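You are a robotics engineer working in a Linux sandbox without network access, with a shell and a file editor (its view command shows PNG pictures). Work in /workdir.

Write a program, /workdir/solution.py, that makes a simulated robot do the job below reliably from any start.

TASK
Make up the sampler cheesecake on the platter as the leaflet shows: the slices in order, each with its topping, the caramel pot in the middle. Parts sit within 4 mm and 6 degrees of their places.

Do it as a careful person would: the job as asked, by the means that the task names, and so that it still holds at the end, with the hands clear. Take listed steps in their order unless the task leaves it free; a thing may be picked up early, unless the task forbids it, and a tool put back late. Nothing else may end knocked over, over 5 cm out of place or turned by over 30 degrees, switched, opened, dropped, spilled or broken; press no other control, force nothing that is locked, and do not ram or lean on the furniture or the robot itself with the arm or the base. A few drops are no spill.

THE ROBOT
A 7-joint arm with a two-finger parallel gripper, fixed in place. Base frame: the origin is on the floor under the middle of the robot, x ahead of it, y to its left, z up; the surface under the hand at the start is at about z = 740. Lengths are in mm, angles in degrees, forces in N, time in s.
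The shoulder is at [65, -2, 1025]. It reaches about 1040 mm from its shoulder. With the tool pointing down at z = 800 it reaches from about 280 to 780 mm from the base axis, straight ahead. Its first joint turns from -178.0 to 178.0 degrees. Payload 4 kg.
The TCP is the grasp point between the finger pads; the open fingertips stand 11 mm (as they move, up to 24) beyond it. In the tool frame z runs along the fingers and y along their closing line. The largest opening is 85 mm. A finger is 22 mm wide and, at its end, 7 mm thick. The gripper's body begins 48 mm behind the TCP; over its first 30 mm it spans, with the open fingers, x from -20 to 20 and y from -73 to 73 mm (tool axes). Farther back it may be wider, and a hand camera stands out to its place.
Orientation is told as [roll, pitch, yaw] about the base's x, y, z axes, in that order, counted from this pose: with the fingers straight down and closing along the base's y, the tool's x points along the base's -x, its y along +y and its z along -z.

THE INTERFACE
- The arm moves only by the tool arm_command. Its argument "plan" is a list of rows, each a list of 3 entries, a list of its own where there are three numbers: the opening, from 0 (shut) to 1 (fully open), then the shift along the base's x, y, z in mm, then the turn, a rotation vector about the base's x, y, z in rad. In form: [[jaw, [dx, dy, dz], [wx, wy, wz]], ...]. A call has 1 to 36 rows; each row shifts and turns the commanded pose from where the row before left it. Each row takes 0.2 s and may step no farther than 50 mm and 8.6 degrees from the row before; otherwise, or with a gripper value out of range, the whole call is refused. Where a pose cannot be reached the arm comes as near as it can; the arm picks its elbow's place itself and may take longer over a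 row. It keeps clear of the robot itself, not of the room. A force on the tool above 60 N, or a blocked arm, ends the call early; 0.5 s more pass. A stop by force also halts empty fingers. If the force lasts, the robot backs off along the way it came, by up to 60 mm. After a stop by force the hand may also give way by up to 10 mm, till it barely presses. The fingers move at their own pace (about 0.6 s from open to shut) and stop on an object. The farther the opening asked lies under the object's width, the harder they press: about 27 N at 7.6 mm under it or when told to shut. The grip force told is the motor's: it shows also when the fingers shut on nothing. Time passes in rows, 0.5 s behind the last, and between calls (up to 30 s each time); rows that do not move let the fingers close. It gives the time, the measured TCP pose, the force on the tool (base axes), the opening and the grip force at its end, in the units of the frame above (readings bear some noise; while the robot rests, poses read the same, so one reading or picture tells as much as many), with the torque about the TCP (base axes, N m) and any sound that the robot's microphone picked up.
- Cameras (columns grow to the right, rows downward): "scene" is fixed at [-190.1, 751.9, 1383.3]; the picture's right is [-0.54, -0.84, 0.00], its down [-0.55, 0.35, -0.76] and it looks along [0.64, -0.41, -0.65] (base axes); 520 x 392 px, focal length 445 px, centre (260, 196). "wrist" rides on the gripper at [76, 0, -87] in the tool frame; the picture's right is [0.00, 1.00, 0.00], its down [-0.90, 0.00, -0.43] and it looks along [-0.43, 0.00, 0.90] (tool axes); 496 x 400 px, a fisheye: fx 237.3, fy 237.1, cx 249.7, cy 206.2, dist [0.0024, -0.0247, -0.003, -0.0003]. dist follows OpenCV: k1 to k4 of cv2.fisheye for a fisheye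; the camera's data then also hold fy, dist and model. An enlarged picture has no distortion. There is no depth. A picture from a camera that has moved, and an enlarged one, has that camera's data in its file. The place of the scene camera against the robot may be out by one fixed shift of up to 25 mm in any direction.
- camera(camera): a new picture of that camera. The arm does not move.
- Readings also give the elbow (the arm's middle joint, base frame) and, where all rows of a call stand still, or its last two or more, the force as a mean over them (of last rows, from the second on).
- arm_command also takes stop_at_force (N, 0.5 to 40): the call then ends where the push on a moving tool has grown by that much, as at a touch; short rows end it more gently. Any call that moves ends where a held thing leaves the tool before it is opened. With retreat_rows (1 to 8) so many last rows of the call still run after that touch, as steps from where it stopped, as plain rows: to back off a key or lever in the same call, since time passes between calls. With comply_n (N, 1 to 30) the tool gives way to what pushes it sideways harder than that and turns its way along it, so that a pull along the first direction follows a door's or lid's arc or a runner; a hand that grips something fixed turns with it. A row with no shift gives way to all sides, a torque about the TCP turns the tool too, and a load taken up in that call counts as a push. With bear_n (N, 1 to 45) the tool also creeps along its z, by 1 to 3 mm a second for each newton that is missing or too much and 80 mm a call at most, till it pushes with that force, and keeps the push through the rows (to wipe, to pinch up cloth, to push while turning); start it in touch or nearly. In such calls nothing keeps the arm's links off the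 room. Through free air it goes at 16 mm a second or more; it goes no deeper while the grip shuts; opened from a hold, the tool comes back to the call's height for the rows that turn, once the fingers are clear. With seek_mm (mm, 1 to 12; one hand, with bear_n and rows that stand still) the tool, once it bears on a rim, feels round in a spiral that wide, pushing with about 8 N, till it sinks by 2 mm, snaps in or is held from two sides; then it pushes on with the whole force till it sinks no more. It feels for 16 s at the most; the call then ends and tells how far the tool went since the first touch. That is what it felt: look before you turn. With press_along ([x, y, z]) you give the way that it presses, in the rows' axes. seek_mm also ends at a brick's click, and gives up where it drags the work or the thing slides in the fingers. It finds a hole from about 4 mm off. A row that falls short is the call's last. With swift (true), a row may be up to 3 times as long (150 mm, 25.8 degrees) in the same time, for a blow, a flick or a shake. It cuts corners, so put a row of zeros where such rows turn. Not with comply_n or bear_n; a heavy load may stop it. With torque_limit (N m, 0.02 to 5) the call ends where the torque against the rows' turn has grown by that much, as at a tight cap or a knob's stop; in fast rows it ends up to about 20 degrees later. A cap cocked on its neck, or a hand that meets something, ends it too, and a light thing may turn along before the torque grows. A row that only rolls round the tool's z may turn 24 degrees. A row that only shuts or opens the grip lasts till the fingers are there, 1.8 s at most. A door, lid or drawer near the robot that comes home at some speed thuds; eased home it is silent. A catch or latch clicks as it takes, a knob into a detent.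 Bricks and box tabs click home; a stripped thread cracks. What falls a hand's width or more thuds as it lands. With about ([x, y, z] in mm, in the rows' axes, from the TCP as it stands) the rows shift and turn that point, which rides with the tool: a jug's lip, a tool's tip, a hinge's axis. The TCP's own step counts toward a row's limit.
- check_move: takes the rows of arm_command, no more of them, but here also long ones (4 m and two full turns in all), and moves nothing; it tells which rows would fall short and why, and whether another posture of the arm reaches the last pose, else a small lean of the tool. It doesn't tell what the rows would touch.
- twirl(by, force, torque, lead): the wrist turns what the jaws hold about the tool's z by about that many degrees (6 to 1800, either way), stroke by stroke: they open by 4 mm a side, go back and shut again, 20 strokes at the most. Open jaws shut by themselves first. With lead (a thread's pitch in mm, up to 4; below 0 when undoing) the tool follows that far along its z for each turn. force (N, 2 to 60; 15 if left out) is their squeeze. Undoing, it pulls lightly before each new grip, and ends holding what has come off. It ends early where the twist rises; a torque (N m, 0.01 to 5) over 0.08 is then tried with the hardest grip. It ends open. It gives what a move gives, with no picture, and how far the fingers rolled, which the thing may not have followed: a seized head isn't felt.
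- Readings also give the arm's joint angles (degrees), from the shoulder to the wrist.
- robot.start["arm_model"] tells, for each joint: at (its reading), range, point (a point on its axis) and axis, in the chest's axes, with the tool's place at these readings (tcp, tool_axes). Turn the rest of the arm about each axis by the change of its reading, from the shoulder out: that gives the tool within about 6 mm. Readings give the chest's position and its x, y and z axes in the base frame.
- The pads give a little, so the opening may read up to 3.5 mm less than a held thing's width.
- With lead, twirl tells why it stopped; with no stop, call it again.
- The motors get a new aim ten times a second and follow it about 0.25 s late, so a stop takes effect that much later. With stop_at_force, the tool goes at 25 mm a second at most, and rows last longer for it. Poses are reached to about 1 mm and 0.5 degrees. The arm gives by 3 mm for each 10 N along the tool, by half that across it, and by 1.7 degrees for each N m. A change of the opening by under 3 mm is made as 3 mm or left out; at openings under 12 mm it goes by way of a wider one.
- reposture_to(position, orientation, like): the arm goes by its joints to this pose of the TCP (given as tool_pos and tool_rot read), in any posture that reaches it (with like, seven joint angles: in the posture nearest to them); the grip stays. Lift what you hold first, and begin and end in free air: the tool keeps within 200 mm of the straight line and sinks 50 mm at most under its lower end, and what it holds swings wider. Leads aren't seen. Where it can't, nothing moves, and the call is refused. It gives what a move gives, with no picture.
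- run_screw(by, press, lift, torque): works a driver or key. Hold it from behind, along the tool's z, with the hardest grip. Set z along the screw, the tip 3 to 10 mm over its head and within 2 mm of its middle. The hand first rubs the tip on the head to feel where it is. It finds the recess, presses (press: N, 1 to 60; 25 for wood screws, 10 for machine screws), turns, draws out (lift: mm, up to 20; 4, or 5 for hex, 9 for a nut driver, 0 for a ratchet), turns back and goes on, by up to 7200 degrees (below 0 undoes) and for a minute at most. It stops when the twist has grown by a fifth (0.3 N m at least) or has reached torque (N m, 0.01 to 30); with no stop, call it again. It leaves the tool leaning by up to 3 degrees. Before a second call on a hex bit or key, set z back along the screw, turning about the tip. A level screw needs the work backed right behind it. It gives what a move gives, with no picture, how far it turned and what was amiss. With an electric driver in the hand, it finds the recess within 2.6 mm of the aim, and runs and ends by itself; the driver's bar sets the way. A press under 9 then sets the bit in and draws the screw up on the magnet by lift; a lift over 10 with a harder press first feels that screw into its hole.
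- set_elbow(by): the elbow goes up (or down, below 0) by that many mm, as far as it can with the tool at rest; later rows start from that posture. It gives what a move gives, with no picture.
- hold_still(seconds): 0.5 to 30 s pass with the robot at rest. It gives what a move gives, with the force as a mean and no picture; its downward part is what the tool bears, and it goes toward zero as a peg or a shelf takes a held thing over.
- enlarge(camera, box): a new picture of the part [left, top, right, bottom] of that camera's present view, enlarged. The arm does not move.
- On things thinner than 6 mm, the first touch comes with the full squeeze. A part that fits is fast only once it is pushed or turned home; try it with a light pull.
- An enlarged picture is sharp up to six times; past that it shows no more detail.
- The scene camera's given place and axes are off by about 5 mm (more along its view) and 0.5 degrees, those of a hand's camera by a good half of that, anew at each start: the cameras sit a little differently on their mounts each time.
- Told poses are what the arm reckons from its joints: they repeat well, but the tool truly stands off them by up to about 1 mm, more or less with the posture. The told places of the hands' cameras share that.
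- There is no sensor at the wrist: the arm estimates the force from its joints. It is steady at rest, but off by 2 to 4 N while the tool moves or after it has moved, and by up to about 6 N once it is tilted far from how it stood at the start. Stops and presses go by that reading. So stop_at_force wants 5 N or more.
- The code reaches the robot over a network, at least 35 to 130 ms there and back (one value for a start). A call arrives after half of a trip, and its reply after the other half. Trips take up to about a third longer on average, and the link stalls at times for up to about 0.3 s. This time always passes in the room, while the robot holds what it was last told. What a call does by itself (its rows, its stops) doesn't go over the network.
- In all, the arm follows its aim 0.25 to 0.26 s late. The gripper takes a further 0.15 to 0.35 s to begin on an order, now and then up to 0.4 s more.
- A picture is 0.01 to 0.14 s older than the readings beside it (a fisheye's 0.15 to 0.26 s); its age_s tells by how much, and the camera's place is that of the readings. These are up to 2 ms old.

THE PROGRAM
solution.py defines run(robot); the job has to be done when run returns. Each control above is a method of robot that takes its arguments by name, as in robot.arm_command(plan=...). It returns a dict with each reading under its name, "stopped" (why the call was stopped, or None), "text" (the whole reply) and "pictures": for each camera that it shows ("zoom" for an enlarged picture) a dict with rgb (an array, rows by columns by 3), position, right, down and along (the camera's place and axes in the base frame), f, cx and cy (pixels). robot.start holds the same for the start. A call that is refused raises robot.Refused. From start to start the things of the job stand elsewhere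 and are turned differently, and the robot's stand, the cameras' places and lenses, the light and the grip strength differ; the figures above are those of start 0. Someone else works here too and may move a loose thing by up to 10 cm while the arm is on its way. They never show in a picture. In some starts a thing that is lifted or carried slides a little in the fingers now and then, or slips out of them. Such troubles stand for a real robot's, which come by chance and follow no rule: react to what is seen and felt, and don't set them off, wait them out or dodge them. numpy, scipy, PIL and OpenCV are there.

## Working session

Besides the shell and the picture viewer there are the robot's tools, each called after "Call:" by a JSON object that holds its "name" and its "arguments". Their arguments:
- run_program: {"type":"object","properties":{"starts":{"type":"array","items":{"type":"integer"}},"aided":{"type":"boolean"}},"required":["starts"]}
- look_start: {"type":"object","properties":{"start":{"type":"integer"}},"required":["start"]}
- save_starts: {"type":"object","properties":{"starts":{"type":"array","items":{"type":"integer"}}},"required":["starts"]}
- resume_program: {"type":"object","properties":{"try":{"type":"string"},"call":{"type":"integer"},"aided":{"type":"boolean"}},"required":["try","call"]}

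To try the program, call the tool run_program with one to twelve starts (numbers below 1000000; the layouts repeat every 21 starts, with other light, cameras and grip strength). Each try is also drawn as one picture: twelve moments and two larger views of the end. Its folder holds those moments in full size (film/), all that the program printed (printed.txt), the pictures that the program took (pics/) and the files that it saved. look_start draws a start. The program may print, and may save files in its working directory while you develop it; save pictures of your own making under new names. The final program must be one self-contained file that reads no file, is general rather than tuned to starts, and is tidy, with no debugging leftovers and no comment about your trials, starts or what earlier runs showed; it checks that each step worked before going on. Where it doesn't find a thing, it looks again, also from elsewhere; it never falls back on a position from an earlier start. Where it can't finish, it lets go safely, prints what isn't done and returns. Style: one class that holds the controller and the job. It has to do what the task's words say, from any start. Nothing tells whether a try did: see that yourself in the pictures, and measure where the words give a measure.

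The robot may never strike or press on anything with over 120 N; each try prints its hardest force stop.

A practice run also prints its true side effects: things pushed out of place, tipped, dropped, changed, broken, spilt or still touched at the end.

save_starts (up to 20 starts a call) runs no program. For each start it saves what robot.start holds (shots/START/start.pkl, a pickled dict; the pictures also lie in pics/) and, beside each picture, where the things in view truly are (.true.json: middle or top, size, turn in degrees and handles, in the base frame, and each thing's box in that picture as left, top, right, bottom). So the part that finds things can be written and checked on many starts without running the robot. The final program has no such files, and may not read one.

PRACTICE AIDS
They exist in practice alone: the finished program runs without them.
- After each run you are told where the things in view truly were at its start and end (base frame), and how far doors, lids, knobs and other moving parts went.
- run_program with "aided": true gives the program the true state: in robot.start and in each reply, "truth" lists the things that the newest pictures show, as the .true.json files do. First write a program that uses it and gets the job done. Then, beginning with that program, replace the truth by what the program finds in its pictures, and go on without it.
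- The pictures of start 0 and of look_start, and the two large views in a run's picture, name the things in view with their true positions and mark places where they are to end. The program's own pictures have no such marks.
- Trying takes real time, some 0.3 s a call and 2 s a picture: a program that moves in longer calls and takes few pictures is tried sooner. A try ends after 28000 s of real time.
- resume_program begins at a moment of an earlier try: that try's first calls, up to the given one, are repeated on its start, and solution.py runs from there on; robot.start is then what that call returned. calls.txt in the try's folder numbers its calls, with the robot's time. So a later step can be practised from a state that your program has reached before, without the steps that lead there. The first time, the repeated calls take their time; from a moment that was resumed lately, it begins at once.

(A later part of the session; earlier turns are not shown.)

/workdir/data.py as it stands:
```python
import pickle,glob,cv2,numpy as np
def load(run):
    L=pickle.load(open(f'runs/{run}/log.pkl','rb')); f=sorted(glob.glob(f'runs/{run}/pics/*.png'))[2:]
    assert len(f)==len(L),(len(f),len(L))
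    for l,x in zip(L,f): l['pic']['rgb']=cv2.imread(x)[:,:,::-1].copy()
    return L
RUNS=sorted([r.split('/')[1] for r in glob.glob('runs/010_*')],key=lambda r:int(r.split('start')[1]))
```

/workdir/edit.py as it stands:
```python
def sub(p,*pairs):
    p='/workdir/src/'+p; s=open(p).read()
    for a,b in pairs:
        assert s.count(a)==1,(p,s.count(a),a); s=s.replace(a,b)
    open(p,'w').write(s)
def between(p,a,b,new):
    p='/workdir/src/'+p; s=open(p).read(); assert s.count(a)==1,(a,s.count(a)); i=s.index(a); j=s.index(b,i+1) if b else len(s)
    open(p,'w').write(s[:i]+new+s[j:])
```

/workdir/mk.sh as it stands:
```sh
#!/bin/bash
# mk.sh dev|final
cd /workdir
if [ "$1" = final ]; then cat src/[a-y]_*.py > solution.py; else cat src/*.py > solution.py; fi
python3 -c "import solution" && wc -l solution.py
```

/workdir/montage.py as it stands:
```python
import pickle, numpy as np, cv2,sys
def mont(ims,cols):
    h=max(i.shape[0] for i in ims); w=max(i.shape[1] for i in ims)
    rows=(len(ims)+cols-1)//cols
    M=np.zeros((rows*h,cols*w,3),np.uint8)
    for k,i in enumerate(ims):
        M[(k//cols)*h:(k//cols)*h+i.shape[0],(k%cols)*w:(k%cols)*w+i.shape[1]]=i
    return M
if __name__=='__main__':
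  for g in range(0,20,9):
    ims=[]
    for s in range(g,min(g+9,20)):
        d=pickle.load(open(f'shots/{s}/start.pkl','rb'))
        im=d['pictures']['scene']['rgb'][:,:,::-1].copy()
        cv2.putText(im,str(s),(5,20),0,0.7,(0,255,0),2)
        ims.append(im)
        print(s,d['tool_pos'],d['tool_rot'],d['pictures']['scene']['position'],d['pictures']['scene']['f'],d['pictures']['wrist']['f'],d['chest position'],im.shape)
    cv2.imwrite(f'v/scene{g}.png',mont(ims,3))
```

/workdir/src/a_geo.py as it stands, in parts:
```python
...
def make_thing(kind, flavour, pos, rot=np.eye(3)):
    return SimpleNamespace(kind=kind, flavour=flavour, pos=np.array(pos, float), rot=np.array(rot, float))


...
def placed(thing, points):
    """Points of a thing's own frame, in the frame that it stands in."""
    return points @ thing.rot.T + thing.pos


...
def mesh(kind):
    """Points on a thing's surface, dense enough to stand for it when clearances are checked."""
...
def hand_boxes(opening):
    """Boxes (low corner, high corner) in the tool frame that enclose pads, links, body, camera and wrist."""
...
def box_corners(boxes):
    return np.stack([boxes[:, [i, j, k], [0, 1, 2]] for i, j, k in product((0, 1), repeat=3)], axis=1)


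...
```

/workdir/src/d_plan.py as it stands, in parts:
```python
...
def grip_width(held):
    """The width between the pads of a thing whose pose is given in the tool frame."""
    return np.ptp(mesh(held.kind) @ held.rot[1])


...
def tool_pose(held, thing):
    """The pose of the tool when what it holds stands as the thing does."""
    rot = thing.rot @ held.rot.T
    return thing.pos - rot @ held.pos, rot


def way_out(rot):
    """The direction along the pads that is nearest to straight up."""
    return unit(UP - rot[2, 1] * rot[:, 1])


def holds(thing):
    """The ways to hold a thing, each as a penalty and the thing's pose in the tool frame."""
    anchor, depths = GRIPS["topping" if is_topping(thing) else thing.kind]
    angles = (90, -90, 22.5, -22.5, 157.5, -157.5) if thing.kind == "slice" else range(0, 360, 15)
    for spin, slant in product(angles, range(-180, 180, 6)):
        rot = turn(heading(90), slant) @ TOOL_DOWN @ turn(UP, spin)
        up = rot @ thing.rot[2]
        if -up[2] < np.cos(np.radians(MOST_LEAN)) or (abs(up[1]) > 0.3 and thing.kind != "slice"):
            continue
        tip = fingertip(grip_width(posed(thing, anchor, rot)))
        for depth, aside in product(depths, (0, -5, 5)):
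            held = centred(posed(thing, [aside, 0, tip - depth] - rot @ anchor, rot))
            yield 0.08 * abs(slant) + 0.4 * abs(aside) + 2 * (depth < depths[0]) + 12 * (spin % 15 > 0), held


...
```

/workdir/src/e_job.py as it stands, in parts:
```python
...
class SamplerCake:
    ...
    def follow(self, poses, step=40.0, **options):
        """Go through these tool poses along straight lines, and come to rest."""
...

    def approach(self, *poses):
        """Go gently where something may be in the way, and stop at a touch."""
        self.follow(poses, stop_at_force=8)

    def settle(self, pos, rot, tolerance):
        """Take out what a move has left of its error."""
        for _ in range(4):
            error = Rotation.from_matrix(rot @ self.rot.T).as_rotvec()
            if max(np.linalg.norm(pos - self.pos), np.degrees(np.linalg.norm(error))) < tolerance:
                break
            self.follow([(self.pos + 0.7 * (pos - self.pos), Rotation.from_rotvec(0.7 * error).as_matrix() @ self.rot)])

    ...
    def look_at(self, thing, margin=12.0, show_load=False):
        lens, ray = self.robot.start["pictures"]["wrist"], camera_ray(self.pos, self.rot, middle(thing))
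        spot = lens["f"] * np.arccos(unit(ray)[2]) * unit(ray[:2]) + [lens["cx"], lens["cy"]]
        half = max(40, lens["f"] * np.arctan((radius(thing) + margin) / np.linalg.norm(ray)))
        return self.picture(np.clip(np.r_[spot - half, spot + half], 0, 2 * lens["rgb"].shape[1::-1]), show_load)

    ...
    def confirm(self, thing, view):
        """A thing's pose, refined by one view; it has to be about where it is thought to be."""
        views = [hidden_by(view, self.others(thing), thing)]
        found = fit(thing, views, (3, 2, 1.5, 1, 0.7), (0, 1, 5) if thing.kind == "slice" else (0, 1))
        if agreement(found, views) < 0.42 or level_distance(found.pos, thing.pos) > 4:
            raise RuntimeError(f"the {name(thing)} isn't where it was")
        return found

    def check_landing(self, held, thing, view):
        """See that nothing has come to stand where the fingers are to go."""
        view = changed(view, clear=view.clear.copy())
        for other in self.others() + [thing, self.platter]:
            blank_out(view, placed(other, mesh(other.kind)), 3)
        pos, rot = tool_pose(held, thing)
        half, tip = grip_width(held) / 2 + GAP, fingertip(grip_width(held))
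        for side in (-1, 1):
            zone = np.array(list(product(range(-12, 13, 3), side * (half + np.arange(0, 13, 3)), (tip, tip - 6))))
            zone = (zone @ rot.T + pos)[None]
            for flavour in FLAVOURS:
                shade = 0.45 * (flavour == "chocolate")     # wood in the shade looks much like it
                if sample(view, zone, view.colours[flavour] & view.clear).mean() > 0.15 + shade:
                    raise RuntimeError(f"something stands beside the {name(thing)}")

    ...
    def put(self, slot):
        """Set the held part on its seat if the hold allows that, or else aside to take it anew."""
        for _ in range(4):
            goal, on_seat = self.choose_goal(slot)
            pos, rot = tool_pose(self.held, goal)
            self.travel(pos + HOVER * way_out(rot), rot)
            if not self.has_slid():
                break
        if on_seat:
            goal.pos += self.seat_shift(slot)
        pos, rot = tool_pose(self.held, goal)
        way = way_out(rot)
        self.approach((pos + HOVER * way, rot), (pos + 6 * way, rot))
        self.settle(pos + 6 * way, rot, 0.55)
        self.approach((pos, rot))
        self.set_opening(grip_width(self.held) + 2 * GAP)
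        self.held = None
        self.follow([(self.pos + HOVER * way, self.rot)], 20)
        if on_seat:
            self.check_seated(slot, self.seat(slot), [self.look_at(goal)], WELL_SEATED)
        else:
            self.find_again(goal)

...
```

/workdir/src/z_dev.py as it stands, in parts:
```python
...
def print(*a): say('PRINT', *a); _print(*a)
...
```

Call:
{"name": "run_program", "arguments": {"starts": [301,14,203,112,114,305], "aided": true}}

```text
start 301: the program ran to its end; ended at 1060 s after 582 calls; force stops 0; side effects: none; picture: runs/033_start301/film.png
truly, at the start (base frame, mm): ribbed platter middle [476.0, 335.0, 748.0], turned -139.0 degrees; strawberry cheesecake slice middle [460.0, 552.0, 771.0], turned 166.0 degrees; lemon cheesecake slice middle [198.0, 446.0, 771.0], turned 138.0 degrees; chocolate cheesecake slice middle [440.0, 646.0, 769.0], turned 127.0 degrees; blackberry cheesecake slice middle [340.0, 444.0, 771.0], turned -9.0 degrees; strawberry cheesecake slice middle [386.0, 703.0, 767.0], turned -69.0 degrees; lemon cheesecake slice middle [259.0, 640.0, 761.0], turned -33.0 degrees; chocolate cheesecake slice middle [244.0, 353.0, 771.0], turned 4.0 degrees; blackberry cheesecake slice middle [322.0, 576.0, 771.0], turned 170.0 degrees; strawberry middle [760.0, 313.0, 763.0], turned -73.0 degrees; meringue middle [602.0, 188.0, 763.0], turned 83.0 degrees; truffle middle [457.0, 193.0, 750.0], turned 52.0 degrees; blackberry middle [630.0, 40.0, 761.0], turned 169.0 degrees; strawberry middle [766.0, 237.0, 763.0], turned 93.0 degrees; meringue middle [619.0, -16.0, 753.0], turned -132.0 degrees; truffle middle [662.0, 112.0, 761.0], turned -68.0 degrees
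truly, at the end (base frame, mm): ribbed platter middle [476.0, 335.0, 748.0], turned -139.0 degrees; strawberry cheesecake slice middle [440.0, 375.0, 773.0], turned 131.0 degrees; lemon cheesecake slice middle [421.0, 338.0, 773.0], turned 177.0 degrees; chocolate cheesecake slice middle [518.0, 371.0, 773.0], turned 41.0 degrees; blackberry cheesecake slice middle [473.0, 279.0, 773.0], turned -94.0 degrees; strawberry cheesecake slice middle [514.0, 293.0, 773.0], turned -49.0 degrees; lemon cheesecake slice middle [532.0, 331.0, 773.0], turned -4.0 degrees; chocolate cheesecake slice middle [435.0, 298.0, 773.0], turned -138.0 degrees; blackberry cheesecake slice middle [480.0, 389.0, 773.0], turned 86.0 degrees; strawberry middle [517.0, 289.0, 801.0], turned -83.0 degrees; meringue middle [537.0, 331.0, 801.0], turned 108.0 degrees; truffle middle [431.0, 295.0, 799.0], turned 19.0 degrees; blackberry middle [481.0, 394.0, 799.0], turned -151.0 degrees; strawberry middle [438.0, 379.0, 801.0], turned 93.0 degrees; meringue middle [417.0, 338.0, 801.0], turned -30.0 degrees; truffle middle [522.0, 374.0, 799.0], turned -48.0 degrees
Looking again, as the arm stopped: stopped in row 3: the force on the tool changed by as much as was asked; the commanded pose now lies on the row's line, as far along as the tool got.
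Looking again, as the arm stopped: stopped in row 3: the force on the tool changed by as much as was asked; the commanded pose now lies on the row's line, as far along as the tool got.
The cheesecake is made up.
seated 17 pictures 206 real 1232s cpu 166s

start 14: the program ran to its end; ended at 914 s after 486 calls; force stops 0; side effects: none; picture: runs/033_start14/film.png
truly, at the start (base frame, mm): ribbed platter middle [484.0, 395.0, 748.0], turned -47.0 degrees; strawberry cheesecake slice middle [157.0, 597.0, 765.0], turned 13.0 degrees; lemon cheesecake slice middle [197.0, 523.0, 771.0], turned 135.0 degrees; chocolate cheesecake slice middle [371.0, 760.0, 771.0], turned 106.0 degrees; blackberry cheesecake slice middle [399.0, 557.0, 771.0], turned 123.0 degrees; strawberry cheesecake slice middle [285.0, 678.0, 771.0], turned -44.0 degrees; lemon cheesecake slice middle [313.0, 513.0, 771.0], turned -55.0 degrees; chocolate cheesecake slice middle [246.0, 439.0, 771.0], turned 103.0 degrees; blackberry cheesecake slice middle [258.0, 585.0, 771.0], turned 135.0 degrees; strawberry middle [598.0, 307.0, 763.0], turned -110.0 degrees; meringue middle [734.0, 232.0, 763.0], turned 25.0 degrees; truffle middle [455.0, 223.0, 751.0], turned -6.0 degrees; blackberry middle [610.0, 51.0, 750.0], turned 159.0 degrees; strawberry middle [731.0, 341.0, 763.0], turned -153.0 degrees; meringue middle [554.0, 143.0, 763.0], turned 84.0 degrees; truffle middle [694.0, 110.0, 751.0], turned 38.0 degrees
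truly, at the end (base frame, mm): ribbed platter middle [484.0, 395.0, 748.0], turned -47.0 degrees; strawberry cheesecake slice middle [521.0, 355.0, 773.0], turned -47.0 degrees; lemon cheesecake slice middle [538.0, 393.0, 773.0], turned -2.0 degrees; chocolate cheesecake slice middle [525.0, 433.0, 773.0], turned 44.0 degrees; blackberry cheesecake slice middle [483.0, 341.0, 773.0], turned -92.0 degrees; strawberry cheesecake slice middle [445.0, 434.0, 773.0], turned 133.0 degrees; lemon cheesecake slice middle [429.0, 396.0, 773.0], turned 178.0 degrees; chocolate cheesecake slice middle [444.0, 356.0, 773.0], turned -136.0 degrees; blackberry cheesecake slice middle [485.0, 451.0, 773.0], turned 88.0 degrees; strawberry middle [524.0, 352.0, 801.0], turned -93.0 degrees; meringue middle [544.0, 393.0, 801.0], turned 53.0 degrees; truffle middle [441.0, 353.0, 799.0], turned -5.0 degrees; blackberry middle [483.0, 336.0, 799.0], turned -163.0 degrees; strawberry middle [442.0, 438.0, 801.0], turned -87.0 degrees; meringue middle [424.0, 397.0, 801.0], turned 112.0 degrees; truffle middle [529.0, 436.0, 799.0], turned 72.0 degrees
The cheesecake is made up.
seated 17 pictures 169 real 1016s cpu 136s

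start 203: the program ran to its end; ended at 972 s after 511 calls; force stops 0; side effects: none; picture: runs/033_start203/film.png
truly, at the start (base frame, mm): ribbed platter middle [484.0, 395.0, 748.0], turned -47.0 degrees; strawberry cheesecake slice middle [157.0, 597.0, 765.0], turned 13.0 degrees; lemon cheesecake slice middle [197.0, 523.0, 771.0], turned 135.0 degrees; chocolate cheesecake slice middle [371.0, 760.0, 771.0], turned 106.0 degrees; blackberry cheesecake slice middle [399.0, 557.0, 771.0], turned 124.0 degrees; strawberry cheesecake slice middle [285.0, 678.0, 771.0], turned -44.0 degrees; lemon cheesecake slice middle [313.0, 513.0, 771.0], turned -55.0 degrees; chocolate cheesecake slice middle [246.0, 439.0, 771.0], turned 103.0 degrees; blackberry cheesecake slice middle [258.0, 585.0, 771.0], turned 135.0 degrees; strawberry middle [598.0, 307.0, 763.0], turned -110.0 degrees; meringue middle [734.0, 232.0, 763.0], turned 25.0 degrees; truffle middle [455.0, 223.0, 751.0], turned -5.0 degrees; blackberry middle [610.0, 51.0, 750.0], turned 159.0 degrees; strawberry middle [731.0, 341.0, 763.0], turned -153.0 degrees; meringue middle [554.0, 143.0, 763.0], turned 84.0 degrees; truffle middle [694.0, 110.0, 751.0], turned 38.0 degrees
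truly, at the end (base frame, mm): ribbed platter middle [484.0, 395.0, 748.0], turned -47.0 degrees; strawberry cheesecake slice middle [521.0, 354.0, 773.0], turned -46.0 degrees; lemon cheesecake slice middle [539.0, 394.0, 773.0], turned -1.0 degrees; chocolate cheesecake slice middle [524.0, 434.0, 773.0], turned 44.0 degrees; blackberry cheesecake slice middle [485.0, 450.0, 773.0], turned 88.0 degrees; strawberry cheesecake slice middle [446.0, 435.0, 773.0], turned 134.0 degrees; lemon cheesecake slice middle [429.0, 396.0, 773.0], turned 179.0 degrees; chocolate cheesecake slice middle [444.0, 357.0, 773.0], turned -136.0 degrees; blackberry cheesecake slice middle [483.0, 340.0, 773.0], turned -91.0 degrees; strawberry middle [524.0, 351.0, 801.0], turned -107.0 degrees; meringue middle [543.0, 395.0, 801.0], turned 22.0 degrees; truffle middle [527.0, 437.0, 799.0], turned 23.0 degrees; blackberry middle [486.0, 454.0, 799.0], turned 4.0 degrees; strawberry middle [443.0, 439.0, 801.0], turned -147.0 degrees; meringue middle [423.0, 397.0, 801.0], turned 109.0 degrees; truffle middle [441.0, 353.0, 799.0], turned 65.0 degrees
Looking again, as the arm stopped: stopped in row 3: the force on the tool changed by as much as was asked; the commanded pose now lies on the row's line, as far along as the tool got.
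The cheesecake is made up.
seated 17 pictures 187 real 1139s cpu 154s

start 112: the program ran to its end; ended at 1073 s after 558 calls; force stops 0; side effects: none; picture: runs/033_start112/film.png
truly, at the start (base frame, mm): ribbed platter middle [476.0, 335.0, 748.0], turned -139.0 degrees; strawberry cheesecake slice middle [460.0, 552.0, 771.0], turned 166.0 degrees; lemon cheesecake slice middle [198.0, 446.0, 771.0], turned 138.0 degrees; chocolate cheesecake slice middle [440.0, 646.0, 769.0], turned 127.0 degrees; blackberry cheesecake slice middle [340.0, 444.0, 771.0], turned -9.0 degrees; strawberry cheesecake slice middle [386.0, 703.0, 767.0], turned -69.0 degrees; lemon cheesecake slice middle [259.0, 640.0, 761.0], turned -33.0 degrees; chocolate cheesecake slice middle [244.0, 353.0, 771.0], turned 4.0 degrees; blackberry cheesecake slice middle [322.0, 576.0, 771.0], turned 170.0 degrees; strawberry middle [760.0, 313.0, 763.0], turned -73.0 degrees; meringue middle [602.0, 188.0, 763.0], turned 83.0 degrees; truffle middle [457.0, 193.0, 750.0], turned 52.0 degrees; blackberry middle [630.0, 40.0, 761.0], turned 169.0 degrees; strawberry middle [766.0, 237.0, 763.0], turned 93.0 degrees; meringue middle [619.0, -16.0, 753.0], turned -132.0 degrees; truffle middle [662.0, 112.0, 761.0], turned -68.0 degrees
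truly, at the end (base frame, mm): ribbed platter middle [476.0, 335.0, 748.0], turned -139.0 degrees; strawberry cheesecake slice middle [440.0, 376.0, 773.0], turned 132.0 degrees; lemon cheesecake slice middle [422.0, 337.0, 773.0], turned 176.0 degrees; chocolate cheesecake slice middle [518.0, 371.0, 773.0], turned 42.0 degrees; blackberry cheesecake slice middle [480.0, 389.0, 773.0], turned 86.0 degrees; strawberry cheesecake slice middle [513.0, 294.0, 773.0], turned -49.0 degrees; lemon cheesecake slice middle [532.0, 331.0, 773.0], turned -4.0 degrees; chocolate cheesecake slice middle [435.0, 298.0, 773.0], turned -139.0 degrees; blackberry cheesecake slice middle [473.0, 280.0, 773.0], turned -94.0 degrees; strawberry middle [436.0, 380.0, 801.0], turned -78.0 degrees; meringue middle [537.0, 331.0, 801.0], turned 102.0 degrees; truffle middle [431.0, 295.0, 799.0], turned 24.0 degrees; blackberry middle [480.0, 394.0, 799.0], turned -164.0 degrees; strawberry middle [516.0, 290.0, 801.0], turned 116.0 degrees; meringue middle [417.0, 338.0, 801.0], turned -26.0 degrees; truffle middle [522.0, 374.0, 799.0], turned -34.0 degrees
Looking again, as the strawberry slice isn't where it was.
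The cheesecake is made up.
seated 17 pictures 192 real 1153s cpu 170s

start 114: the program ran to its end; ended at 909 s after 480 calls; force stops 0; side effects: none; picture: runs/033_start114/film.png
truly, at the start (base frame, mm): ribbed platter middle [464.0, 401.0, 748.0], turned -45.0 degrees; strawberry cheesecake slice middle [251.0, 467.0, 771.0], turned -101.0 degrees; lemon cheesecake slice middle [125.0, 495.0, 771.0], turned 158.0 degrees; chocolate cheesecake slice middle [362.0, 691.0, 771.0], turned -94.0 degrees; blackberry cheesecake slice middle [343.0, 564.0, 771.0], turned -114.0 degrees; strawberry cheesecake slice middle [246.0, 626.0, 771.0], turned -137.0 degrees; lemon cheesecake slice middle [413.0, 607.0, 771.0], turned 135.0 degrees; chocolate cheesecake slice middle [199.0, 402.0, 771.0], turned -43.0 degrees; blackberry cheesecake slice middle [223.0, 550.0, 771.0], turned 135.0 degrees; strawberry middle [592.0, 185.0, 763.0], turned 29.0 degrees; meringue middle [687.0, 80.0, 753.0], turned 53.0 degrees; truffle middle [619.0, 17.0, 751.0], turned 98.0 degrees; blackberry middle [525.0, 67.0, 750.0], turned 112.0 degrees; strawberry middle [560.0, 222.0, 763.0], turned -77.0 degrees; meringue middle [452.0, 189.0, 763.0], turned -174.0 degrees; truffle middle [682.0, 216.0, 761.0], turned -133.0 degrees
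truly, at the end (base frame, mm): ribbed platter middle [464.0, 401.0, 748.0], turned -45.0 degrees; strawberry cheesecake slice middle [425.0, 440.0, 773.0], turned 135.0 degrees; lemon cheesecake slice middle [408.0, 402.0, 773.0], turned -180.0 degrees; chocolate cheesecake slice middle [502.0, 440.0, 773.0], turned 45.0 degrees; blackberry cheesecake slice middle [464.0, 346.0, 773.0], turned -90.0 degrees; strawberry cheesecake slice middle [503.0, 363.0, 773.0], turned -45.0 degrees; lemon cheesecake slice middle [519.0, 401.0, 773.0], turned 0.0 degrees; chocolate cheesecake slice middle [425.0, 363.0, 773.0], turned -135.0 degrees; blackberry cheesecake slice middle [463.0, 456.0, 773.0], turned 90.0 degrees; strawberry middle [506.0, 359.0, 801.0], turned 39.0 degrees; meringue middle [524.0, 401.0, 801.0], turned 81.0 degrees; truffle middle [422.0, 359.0, 799.0], turned 126.0 degrees; blackberry middle [465.0, 341.0, 799.0], turned -86.0 degrees; strawberry middle [422.0, 444.0, 801.0], turned -60.0 degrees; meringue middle [404.0, 402.0, 801.0], turned -161.0 degrees; truffle middle [505.0, 442.0, 799.0], turned -107.0 degrees
The cheesecake is made up.
seated 17 pictures 169 real 1074s cpu 146s

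start 305: the program ran to its end; ended at 1041 s after 557 calls; force stops 0; side effects: none; picture: runs/033_start305/film.png
truly, at the start (base frame, mm): ribbed platter middle [529.0, 412.0, 748.0], turned 136.0 degrees; strawberry cheesecake slice middle [356.0, 504.0, 771.0], turned -134.0 degrees; lemon cheesecake slice middle [185.0, 471.0, 771.0], turned -144.0 degrees; chocolate cheesecake slice middle [382.0, 638.0, 771.0], turned 135.0 degrees; blackberry cheesecake slice middle [314.0, 702.0, 761.0], turned 165.0 degrees; strawberry cheesecake slice middle [320.0, 576.0, 771.0], turned 135.0 degrees; lemon cheesecake slice middle [227.0, 628.0, 761.0], turned -104.0 degrees; chocolate cheesecake slice middle [202.0, 368.0, 766.0], turned 103.0 degrees; blackberry cheesecake slice middle [258.0, 514.0, 771.0], turned 135.0 degrees; strawberry middle [751.0, 96.0, 753.0], turned -87.0 degrees; meringue middle [683.0, 109.0, 763.0], turned -51.0 degrees; truffle middle [477.0, 71.0, 750.0], turned 132.0 degrees; blackberry middle [472.0, 171.0, 750.0], turned 97.0 degrees; strawberry middle [636.0, 246.0, 763.0], turned 100.0 degrees; meringue middle [665.0, 18.0, 753.0], turned -149.0 degrees; truffle middle [753.0, 237.0, 761.0], turned -156.0 degrees
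truly, at the end (base frame, mm): ribbed platter middle [529.0, 412.0, 748.0], turned 136.0 degrees; strawberry cheesecake slice middle [489.0, 452.0, 773.0], turned 136.0 degrees; lemon cheesecake slice middle [474.0, 411.0, 773.0], turned -179.0 degrees; chocolate cheesecake slice middle [567.0, 452.0, 773.0], turned 45.0 degrees; blackberry cheesecake slice middle [528.0, 466.0, 773.0], turned 91.0 degrees; strawberry cheesecake slice middle [568.0, 374.0, 773.0], turned -44.0 degrees; lemon cheesecake slice middle [584.0, 413.0, 773.0], turned 0.0 degrees; chocolate cheesecake slice middle [490.0, 374.0, 773.0], turned -134.0 degrees; blackberry cheesecake slice middle [530.0, 358.0, 773.0], turned -89.0 degrees; strawberry middle [570.0, 371.0, 801.0], turned -44.0 degrees; meringue middle [589.0, 413.0, 801.0], turned -36.0 degrees; truffle middle [487.0, 370.0, 799.0], turned -142.0 degrees; blackberry middle [527.0, 471.0, 799.0], turned 133.0 degrees; strawberry middle [485.0, 455.0, 801.0], turned 117.0 degrees; meringue middle [469.0, 411.0, 801.0], turned 73.0 degrees; truffle middle [571.0, 455.0, 799.0], turned -158.0 degrees
Looking again, as the fingers get no hold on the meringue.
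The cheesecake is made up.
seated 17 pictures 194 real 1179s cpu 152s
```

```bash
cd /workdir && python3 chk.py 033; for f in runs/033_start301 runs/033_start203; do echo $f; grep -B7 -A1 "STOP" $f/events.txt | sed 's/the force on the tool changed.*got//' | cut -c1-190; done; grep -B8 -A2 "no hold" runs/033_start305/events.txt | cut -c1-200 | head -30
```

```text
033_start112 OK 15 [2. 1. 0.] [] aside 3 spikes [] [t381] strawberry slice isn't where it was
033_start114 OK 15 [2. 0. 0.] [] aside 1 spikes [] 
033_start14 OK 15 [1.9 1.  0. ] [] aside 1 spikes [] 
033_start203 OK 15 [2.3 1.  0. ] [] aside 0 spikes [] [t372] arm stopped: stopped in row 3: the 
033_start301 OK 15 [2. 1. 0.] [] aside 3 spikes [] [t614] arm stopped: stopped in row 3: the ; [t673] arm stopped: stopped in row 3: the 
033_start305 OK 15 [2.3 1.  0. ] [] aside 2 spikes [] [t942] fingers get no hold on the meringue
runs/033_start301
[154 p66 t278] inspect meringue [619.6 -16.8 738.8] tilt 0 z 740.0 0.75 d=[-0.3 -0.4  0. ] tilt 0/0 
[160 p69 t290] inspect strawberry [766.8 236.3 750. ] tilt 0 z 750.0 0.82 d=[-0.4 -0.3  0.5] tilt 0/0 
[166 p72 t301] inspect strawberry [761.3 313.1 749.9] tilt 0 z 750.0 0.79 d=[ 0.1 -0.2  0.5] tilt 0/0 
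[166 p72 t301] survey 17 right -45.0 wall 491
[166 p72 t301] hold strawberry slice slant 54 pos [-18.6   0.   24.6] polar [772.5 137.8] lean 32
[168 p73 t309]    confirm strawberry slice [-0.   0.5] 0.1 a=0.77 d=[ 0.4 -0.1  0. ] tilt 25/26 dyaw -0.2
[170 p74 t313]    confirm strawberry slice [0.1 0.1] -0.1 a=0.75 d=[ 0.5 -0.   0. ] tilt 25/26 dyaw -0.3
[171 p74 t315] STOP stopped in row 2: the held thing left the tool; the commanded pose is now the measured one [-1.7, -0.3, 1.1] 49.6 2.0
[173 p74 t318]    grip 50.0 ['48.7:49.6/2.0', '48.6:50.0/2.6']
--
[327 p120 t589] hold caramel pot slant 12 pos [-9.4  0.  57.6] polar [709.8 136.7] lean 3
[329 p121 t598]    confirm caramel pot [ 0.7 -0.2] 0.0 a=0.77 no truth
[331 p122 t602]    confirm caramel pot [-0.3  0.1] 0.0 a=0.69 no truth
[332 p122 t603]    grip 55.0 ['50.0:54.8/19.1']
[333 p122 t605]    goal seat polar [531.7 186.4] lean 12
[335 p123 t609]    in hand  a=0.73 54.8 19.2 no truth
[336 p124 t609]    confirm platter [0.1 0.2] 0.0 a=0.85 d=[ 0.5 -0.6  0.5] tilt 0/0 dyaw 0.5
[338 p124 t614] STOP stopped in row 3:  [0.5, 0.4, -0.1] 54.8 19.1
[338 p124 t614] PRINT Looking again, as the arm stopped: stopped in row 3: .
--
[347 p128 t627]    SEATED blackberry slice a=0.78 d=[ 0.7 -0.8 -0.4] tilt 0/0 dyaw 0.4 [1.2 0.7 0. ] -0.1
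[371 p137 t657] survey 8 right -45.0 wall 491
[371 p137 t657]    goal seat polar [531.8 186.4] lean 12
[373 p138 t666]    in hand SLID a=0.67 54.8 18.0 no truth
[373 p138 t666]    goal seat polar [533.  186.4] lean 13
[375 p139 t668]    in hand  a=0.71 54.8 18.4 no truth
[376 p140 t668]    confirm platter [-0.   0.1] 0.0 a=0.84 d=[ 0.4 -0.6  0.5] tilt 0/0 dyaw 0.5
[378 p140 t673] STOP stopped in row 3:  [0.1, 1.0, 1.0] 54.8 18.4
[378 p140 t673] PRINT Looking again, as the arm stopped: stopped in row 3: .
runs/033_start203
[183 p79 t346]    grip 50.0 ['48.7:49.7/1.9', '48.7:49.7/2.6']
[184 p79 t348]    goal seat polar [582.7 175.6] lean 6
[186 p80 t355]    in hand  a=0.77 49.7 2.7 d=[0.7 0.2 0.2] tilt 0/0 dyaw -0.6
[187 p81 t355]    confirm platter [0.1 0.3] 0.0 a=0.74 d=[ 0.2 -0.3  0.5] tilt 0/0 dyaw 0.5
[192 p82 t362]    SEATED strawberry slice a=0.64 d=[ 0.3 -0.2 -0.4] tilt 0/0 dyaw -0.0 [ 0.1 -0.1  0. ] 0.5
[192 p82 t362] hold lemon slice slant 0 pos [ 0.  -0.  34.1] polar [541.1 149.7] lean 0
[194 p83 t369]    confirm lemon slice [ 0.  -0.1] 0.1 a=0.75 d=[-0.1  0.4 -0.3] tilt 0/0 dyaw 0.1
[195 p83 t372] STOP stopped in row 3:  [-2.4, 3.0, 2.1] 58.8 0.6
[195 p83 t372] PRINT Looking again, as the arm stopped: stopped in row 3: .
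[469 p165 t890]    grip 21.0 ['19.3:20.5/0.9', '19.3:20.0/3.0']
[470 p165 t892]    goal seat polar [672.1 171.8] lean 0
[472 p166 t896]    in hand  a=0.86 20.0 2.9 d=[ 0.2  0.2 -0.4] tilt 0/0 
[473 p167 t896]    confirm lemon slice [0.4 0.2] -0.2 a=0.62 d=[ 0.5  0.7 -0.4] tilt 0/0 dyaw -0.1
[479 p168 t905]    SEATED meringue a=0.63 d=[ 0.4  1.1 -0.2] tilt 0/0  [-0.1  0.4  0. ] 
[479 p168 t905] hold meringue slant 0 pos [ 0.   0.  30.8] polar [605.3 149.3] lean 0
[481 p169 t916]    confirm meringue [ 0.3 -0.8] 0.0 a=0.68 d=[0.2 0.5 0. ] tilt 0/0 
[483 p170 t920]    confirm meringue [0.  1.3] 0.0 a=0.45 d=[-45.7  66.8   0. ] tilt 0/0 
[500 p170 t942] grip RAISED the fingers get no hold on the meringue 
[500 p170 t942] PRINT Looking again, as the fingers get no hold on the meringue.
[509 p174 t958] platter [528.4 412.8 740. ] d=[-0.6  0.8  0.5] tilt 0/0 dyaw -0.5
[509 p174 t958]    SEATED strawberry slice a=0.69 d=[-0.8  0.3 -0.4] tilt 0/0 dyaw -0.4 [-0.3 -0.2  0. ] 0.1
```

```bash
cd /workdir && python3 - <<'E'
for run,a,b in (('033_start301',335,340),('033_start301',375,380),('033_start301',410,420),('033_start203',188,198)):
    print(run)
    for l in open(f'runs/{run}/trace.txt'):
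        t=eval(l)
        if a<=t[0]<=b: print(t)
E
grep -n "caramel pot" runs/033_start301/events.txt | cut -c1-160; grep -A12 "t673. PRINT" runs/033_start301/events.txt | tail -3 | cut -c1-160
```

```text
033_start301
(337, 612.6, [474.8, 333.1, 816.3], [-0.3, 12.0, -135.1], [31.2, 38.9, -9.6, 100.1, 8.7, 29.7, -0.3], [-0.4, -0.2, -1.8], 54.8, 18.8, 5)
(338, 613.7, [475.1, 333.3, 811.2], [0.3, 11.7, -134.9], [32.2, 39.4, -8.8, 100.1, 9.3, 29.4, -1.0], [0.5, 0.4, -0.1], 54.8, 19.1, 3)
(339, 615.3, [474.9, 333.4, 869.8], [0.3, 11.7, -134.9], [31.1, 33.8, -10.4, 97.0, 7.9, 38.2, 0.1], [-0.5, 0.5, -1.3], 54.8, 18.7, 5)
(340, 618.0, [396.8, 270.0, 1039.5], [-0.1, 25.1, -141.5], [26.6, 2.1, -12.3, 111.5, 0.7, 41.4, -0.7], [-0.2, -0.3, -1.2], 54.8, 18.9, 11)
033_start301
(377, 671.5, [475.7, 333.6, 817.1], [-0.1, 13.2, -135.0], [32.0, 38.4, -8.5, 101.3, 7.6, 27.7, 0.7], [0.0, 1.4, -0.9], 54.8, 18.2, 5)
(378, 672.6, [475.7, 333.7, 812.6], [-0.2, 13.2, -134.5], [31.7, 38.9, -8.7, 101.4, 7.7, 27.1, 1.2], [0.1, 1.0, 1.0], 54.8, 18.4, 3)
(379, 674.2, [475.5, 333.8, 869.9], [-0.1, 13.2, -134.5], [30.7, 33.3, -10.2, 98.5, 6.6, 35.7, 2.0], [0.0, 0.9, -2.1], 54.8, 18.9, 5)
(380, 676.9, [397.0, 270.7, 1039.4], [-0.1, 24.9, -141.2], [27.1, 2.2, -11.8, 111.3, 0.5, 41.7, -0.3], [-0.4, 0.4, -2.3], 54.8, 18.2, 11)
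033_start301
(410, 724.1, [475.3, 333.1, 871.6], [-0.2, 13.1, -135.3], [36.7, 32.5, -1.2, 98.6, -2.0, 36.0, 8.5], [-0.7, 1.7, -1.7], 54.4, 17.5, 17)
(413, 727.7, [476.2, 334.0, 816.9], [-0.2, 13.1, -134.8], [36.3, 38.0, -1.7, 101.2, -1.9, 27.8, 9.2], [-0.4, 0.2, -1.3], 54.4, 18.2, 5)
(414, 728.9, [476.0, 333.1, 816.6], [-0.2, 13.1, -134.8], [36.2, 38.0, -1.8, 101.4, -1.9, 27.6, 9.3], [-0.5, 0.3, -1.2], 54.4, 17.2, 3)
(415, 730.0, [475.0, 333.5, 817.3], [-0.2, 13.1, -134.8], [36.3, 37.9, -1.7, 101.5, -1.9, 27.7, 9.2], [-0.1, 0.5, -1.3], 54.4, 17.2, 3)
(416, 731.2, [476.0, 333.2, 817.4], [0.2, 13.3, -134.7], [36.9, 37.8, -1.2, 101.7, -1.6, 27.3, 8.8], [-0.4, 0.3, -1.2], 54.4, 18.0, 3)
(417, 732.4, [475.7, 334.3, 814.2], [-0.1, 12.9, -135.3], [36.9, 38.4, -1.2, 101.2, -1.8, 27.6, 8.5], [-1.4, -0.5, 4.6], 54.4, 17.8, 3)
(418, 734.6, [475.7, 334.3, 814.2], [-0.1, 13.0, -135.3], [36.9, 38.3, -1.2, 101.2, -1.8, 27.6, 8.4], [-0.5, 0.5, 0.3], 64.0, 0.1, 2)
(419, 736.3, [474.9, 333.6, 871.4], [-0.1, 13.0, -135.3], [36.9, 32.6, -1.3, 98.5, -1.5, 36.1, 8.0], [0.4, -0.2, -0.8], 64.0, 0.0, 6)
033_start203
(188, 358.5, [447.2, 435.5, 792.5], [-0.2, -6.2, -136.1], [56.5, 56.2, 18.6, 66.1, -17.2, 66.5, 6.8], [-1.6, 1.8, -0.7], 49.7, 2.3, 5)
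(189, 359.7, [447.7, 435.4, 786.5], [-0.7, -6.3, -136.0], [56.1, 56.7, 18.2, 66.2, -17.5, 66.0, 7.2], [-1.2, 0.1, -0.1], 49.7, 2.7, 3)
(190, 360.9, [447.7, 435.5, 786.7], [-0.7, -6.2, -136.0], [56.1, 56.6, 18.2, 66.2, -17.5, 66.0, 7.2], [-1.0, 0.1, 0.7], 58.4, 0.0, 2)
(191, 362.5, [447.8, 435.1, 847.0], [-0.7, -6.2, -136.0], [56.0, 52.2, 18.5, 63.4, -15.9, 72.9, 6.0], [-1.5, 0.9, -1.1], 58.4, 0.1, 5)
(193, 369.2, [197.2, 523.1, 844.4], [0.1, 0.3, -134.8], [86.9, 43.1, 20.2, 83.6, -16.3, 55.9, -17.4], [-0.8, 2.1, -0.1], 58.4, 0.1, 13)
(195, 371.9, [196.7, 523.7, 809.8], [0.4, -0.3, -134.8], [86.2, 46.4, 18.9, 84.3, -16.9, 52.5, -17.1], [-2.4, 3.0, 2.1], 58.8, 0.6, 5)
(196, 373.3, [197.0, 523.6, 809.1], [-0.1, -0.4, -134.8], [85.7, 46.3, 18.6, 84.6, -17.3, 52.3, -16.6], [-2.3, 3.8, -0.7], 66.8, 0.1, 2)
(197, 375.1, [197.2, 523.9, 870.6], [-0.1, -0.4, -134.8], [86.0, 41.4, 19.5, 81.2, -15.0, 60.2, -18.4], [0.0, 1.7, -0.6], 66.8, 0.0, 6)
(198, 378.9, [409.4, 324.7, 1038.0], [0.1, 25.3, -137.5], [66.2, 7.6, 26.6, 106.4, -6.1, 41.6, 5.5], [-2.8, -0.4, 1.4], 66.8, 0.2, 16)
7:[92 p39 t169] inspect caramel pot [759.6 105.3 739.5] tilt 11 z 740.0 0.79 no truth
96:[327 p120 t589] hold caramel pot slant 12 pos [-9.4  0.  57.6] polar [709.8 136.7] lean 3
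97:[329 p121 t598]    confirm caramel pot [ 0.7 -0.2] 0.0 a=0.77 no truth
98:[331 p122 t602]    confirm caramel pot [-0.3  0.1] 0.0 a=0.69 no truth
135:[420 p156 t736]    SEATED caramel pot a=0.76 no truth [-0.5 -1.   0. ] 
216:[580 p206 t1056]    SEATED caramel pot a=0.73 no truth [-0.7 -1.   0. ] 
[409 p153 t715] survey 8 right -45.0 wall 491
[409 p153 t715]    goal seat polar [533.  186.4] lean 13
[411 p154 t724]    in hand  a=0.67 54.4 17.5 no truth
```

```bash
cd /workdir && grep -A14 "t372. PRINT" runs/033_start203/events.txt | cut -c1-170; python3 - <<'E'
from dev import *
L=pickle.load(open('runs/033_start203/log.pkl','rb'))
for i in range(81,92):
    print(i,L[i]['t'],L[i]['tag'][-30:],[(t['name'][:5],t['centre'],t['yaw']) for t in L[i]['truth'] or [] if 'lemon' in t['name']])
E
```

```text
[195 p83 t372] PRINT Looking again, as the arm stopped: stopped in row 3: the force on the tool changed by as much as was asked; the commanded pose now lies on the row's 
[207 p87 t390] platter [484.  394.4 740. ] d=[-0.  -0.6  0.5] tilt 0/0 dyaw 0.5
[207 p87 t390]    SEATED strawberry slice a=0.69 d=[ 0.5 -0.3 -0.4] tilt 0/0 dyaw -0.3 [ 0.4 -0.7  0. ] 0.2
[207 p87 t390]    SEATED strawberry slice a=0.71 d=[ 0.2 -0.4 -0.4] tilt 0/0 dyaw -0.3 [ 0.2 -0.3  0. ] 0.2
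[233 p99 t433] inspect lemon slice [222.8 506.3 750.2] tilt 0 z 750.0 0.76 d=[ 0.2  0.4 -0.4] tilt 0/0 dyaw -0.2
[233 p99 t433] survey 15 right -45.1 wall 477
[233 p99 t433] hold lemon slice slant 0 pos [ 0.  -0.  34.1] polar [531.7 152.6] lean 0
[235 p100 t453]    confirm lemon slice [0.1 0.1] 0.2 a=0.71 d=[ 0.3  0.5 -0.4] tilt 0/0 dyaw 0.0
[237 p101 t457]    confirm lemon slice [ 0.1 -0.1] -0.2 a=0.69 d=[ 0.4  0.4 -0.4] tilt 0/0 dyaw -0.2
[238 p101 t459]    grip 50.0 ['48.7:49.7/2.7']
[239 p101 t461]    goal seat polar [619.3  49.1] lean 0
[243 p102 t469]    in hand  a=0.71 49.7 2.2 d=[-0.  -0.2  0.2] tilt 0/0 dyaw -0.5
[244 p103 t469]    confirm platter [-0.   0.4] 0.0 a=0.76 d=[-0.1 -0.2  0.5] tilt 0/0 dyaw 0.5
[252 p104 t481]    SEATED lemon slice a=0.80 d=[ 0.2 -0.5 -0.4] tilt 0/0 dyaw -0.6 [0.3 0.2 0. ] -0.1
[252 p104 t481] hold lemon slice slant 0 pos [ 0.   0.  34.1] polar [572.1 151.7] lean 0
81 362.5 fill/put [('lemon', [197.0, 523.0, 771.0], 135.0), ('lemon', [313.0, 513.0, 771.0], -55.0)]
82 369.2 fill/take [('lemon', [197.0, 523.0, 771.0], 135.0), ('lemon', [313.0, 513.0, 771.0], -55.0)]
83 380.8 k/locate_platter/sight_platter [('lemon', [222.0, 506.0, 771.0], 135.0), ('lemon', [313.0, 513.0, 771.0], -55.0)]
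84 384.0 tock/locate_platter/look_round [('lemon', [222.0, 506.0, 771.0], 135.0), ('lemon', [313.0, 513.0, 771.0], -55.0)]
85 387.1 tock/locate_platter/look_round [('lemon', [222.0, 506.0, 771.0], 135.0), ('lemon', [313.0, 513.0, 771.0], -55.0)]
86 390.2 tock/locate_platter/look_round [('lemon', [222.0, 506.0, 771.0], 135.0), ('lemon', [313.0, 513.0, 771.0], -55.0)]
87 395.5 take_stock/survey [('lemon', [222.0, 506.0, 771.0], 135.0), ('lemon', [313.0, 513.0, 771.0], -55.0)]
88 398.0 take_stock/survey [('lemon', [222.0, 506.0, 771.0], 135.0), ('lemon', [313.0, 513.0, 771.0], -55.0)]
89 400.6 take_stock/survey [('lemon', [222.0, 506.0, 771.0], 135.0), ('lemon', [313.0, 513.0, 771.0], -55.0)]
90 403.1 take_stock/survey [('lemon', [222.0, 506.0, 771.0], 135.0), ('lemon', [313.0, 513.0, 771.0], -55.0)]
91 405.6 take_stock/survey [('lemon', [222.0, 506.0, 771.0], 135.0), ('lemon', [313.0, 513.0, 771.0], -55.0)]
```

```bash
cd /workdir && python3 - <<'E'
from edit import *
between('e_job.py','    def approach(self','    def settle(self','''    def approach(self, *poses, step=2.5):
        """Go gently where something may be in the way, and stop at a touch."""
        self.follow(poses, step, stop_at_force=6)

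''')
sub('e_job.py',
("""        pos, rot = tool_pose(held, thing)
        self.approach((pos + above, rot), (pos, rot))
        view = self.look_at(thing)
        thing = self.confirm(thing, view)
        true =""","""        for back in (reach_in(held, way_out(rot)) + 6, 0):
            pos, rot = tool_pose(held, thing)
            self.approach((pos + back * way_out(rot), rot))
            view = self.look_at(thing)
            thing = self.confirm(thing, view)
        true ="""),
("""        self.approach((pos, rot))
        self.set_opening""","""        with suppress(RuntimeError):    # a touch this near is the part landing
            self.approach((pos, rot), step=1.2)
        self.set_opening"""))
E
grep -n "def way_out" -A4 src/d_plan.py; sed -n '/def take(self/,/def grip/p' src/e_job.py
```

```text
53:def way_out(rot):
54-    """The direction along the pads that is nearest to straight up."""
55-    return unit(UP - rot[2, 1] * rot[:, 1])
56-
57-
    def take(self, slot):
        """Pick up a part for this slot."""
        thing, held = self.choose_part(slot)
        pos, rot = tool_pose(held, thing)
        above = HOVER * way_out(rot)
        self.opening = grip_width(held) + 2 * GAP
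        self.travel(pos + above, rot)
        self.forget(thing)
        view = self.look_at(thing, 20)
        thing = self.confirm(thing, view)
        if self.warned is None or level_distance(self.warned, thing.pos) > 5:
            self.warned = thing.pos
            self.check_landing(held, thing, view)
        for back in (reach_in(held, way_out(rot)) + 6, 0):
            pos, rot = tool_pose(held, thing)
            self.approach((pos + back * way_out(rot), rot))
            view = self.look_at(thing)
            thing = self.confirm(thing, view)
        true = seen_from(thing, self.pos, self.rot)
        apparent = find_held_pose(true, self.in_tool_frame(view))
        self.settle(*tool_pose(held, thing), 0.9)
        self.grip(held)
        self.held, self.taken = centred(seen_from(thing, self.pos, self.rot)), thing
        self.illusion = seen_from(true, apparent.pos, apparent.rot)
        self.follow([(self.pos + above, self.rot)], 15)

    def grip(self, held):
```

```bash
cd /workdir && python3 - <<'E'
from edit import *
sub('d_plan.py',("""def holds(thing):""","""def reach_down(held, rot):
    \"\"\"How far below a thing's top the fingertips go to hold it.\"\"\"
    pads = box_corners(hand_boxes(grip_width(held))[[0, 4]])
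    return (placed(held, mesh(held.kind)) @ rot[2]).max() - (pads @ rot[2]).min()


def holds(thing):"""))
sub('e_job.py',("for back in (reach_in(held, way_out(rot)) + 6, 0):","for back in (reach_down(held, rot) + 4, 0):"),
('''"""Pick up a part for this slot."""''','''"""Pick up a part for this slot; look at it from above, again at the fingertips, and between the fingers."""'''))
E
./mk.sh dev; awk 'length>120' src/[a-y]*.py; python3 - <<'E'
from dev import *
for k in ('slice','pot','truffle','meringue'):
    t=make_thing(k,'lemon',[500,300,750]); r=[]
    for p,h in holds(t):
        pos,rot=tool_pose(h,t); r.append((p,reach_down(h,rot)))
    r.sort(); print(k,np.round(r[0],1),np.round([min(x[1] for x in r),max(x[1] for x in r)],1))
E
```

```text
1556 solution.py
slice [ 0.  28.3] [23.3 37.2]
pot [ 0.  11.5] [10.  22.1]
truffle [ 0.  14.8] [13.3 26.4]
meringue [ 0.  19.5] [18.  31.1]
```

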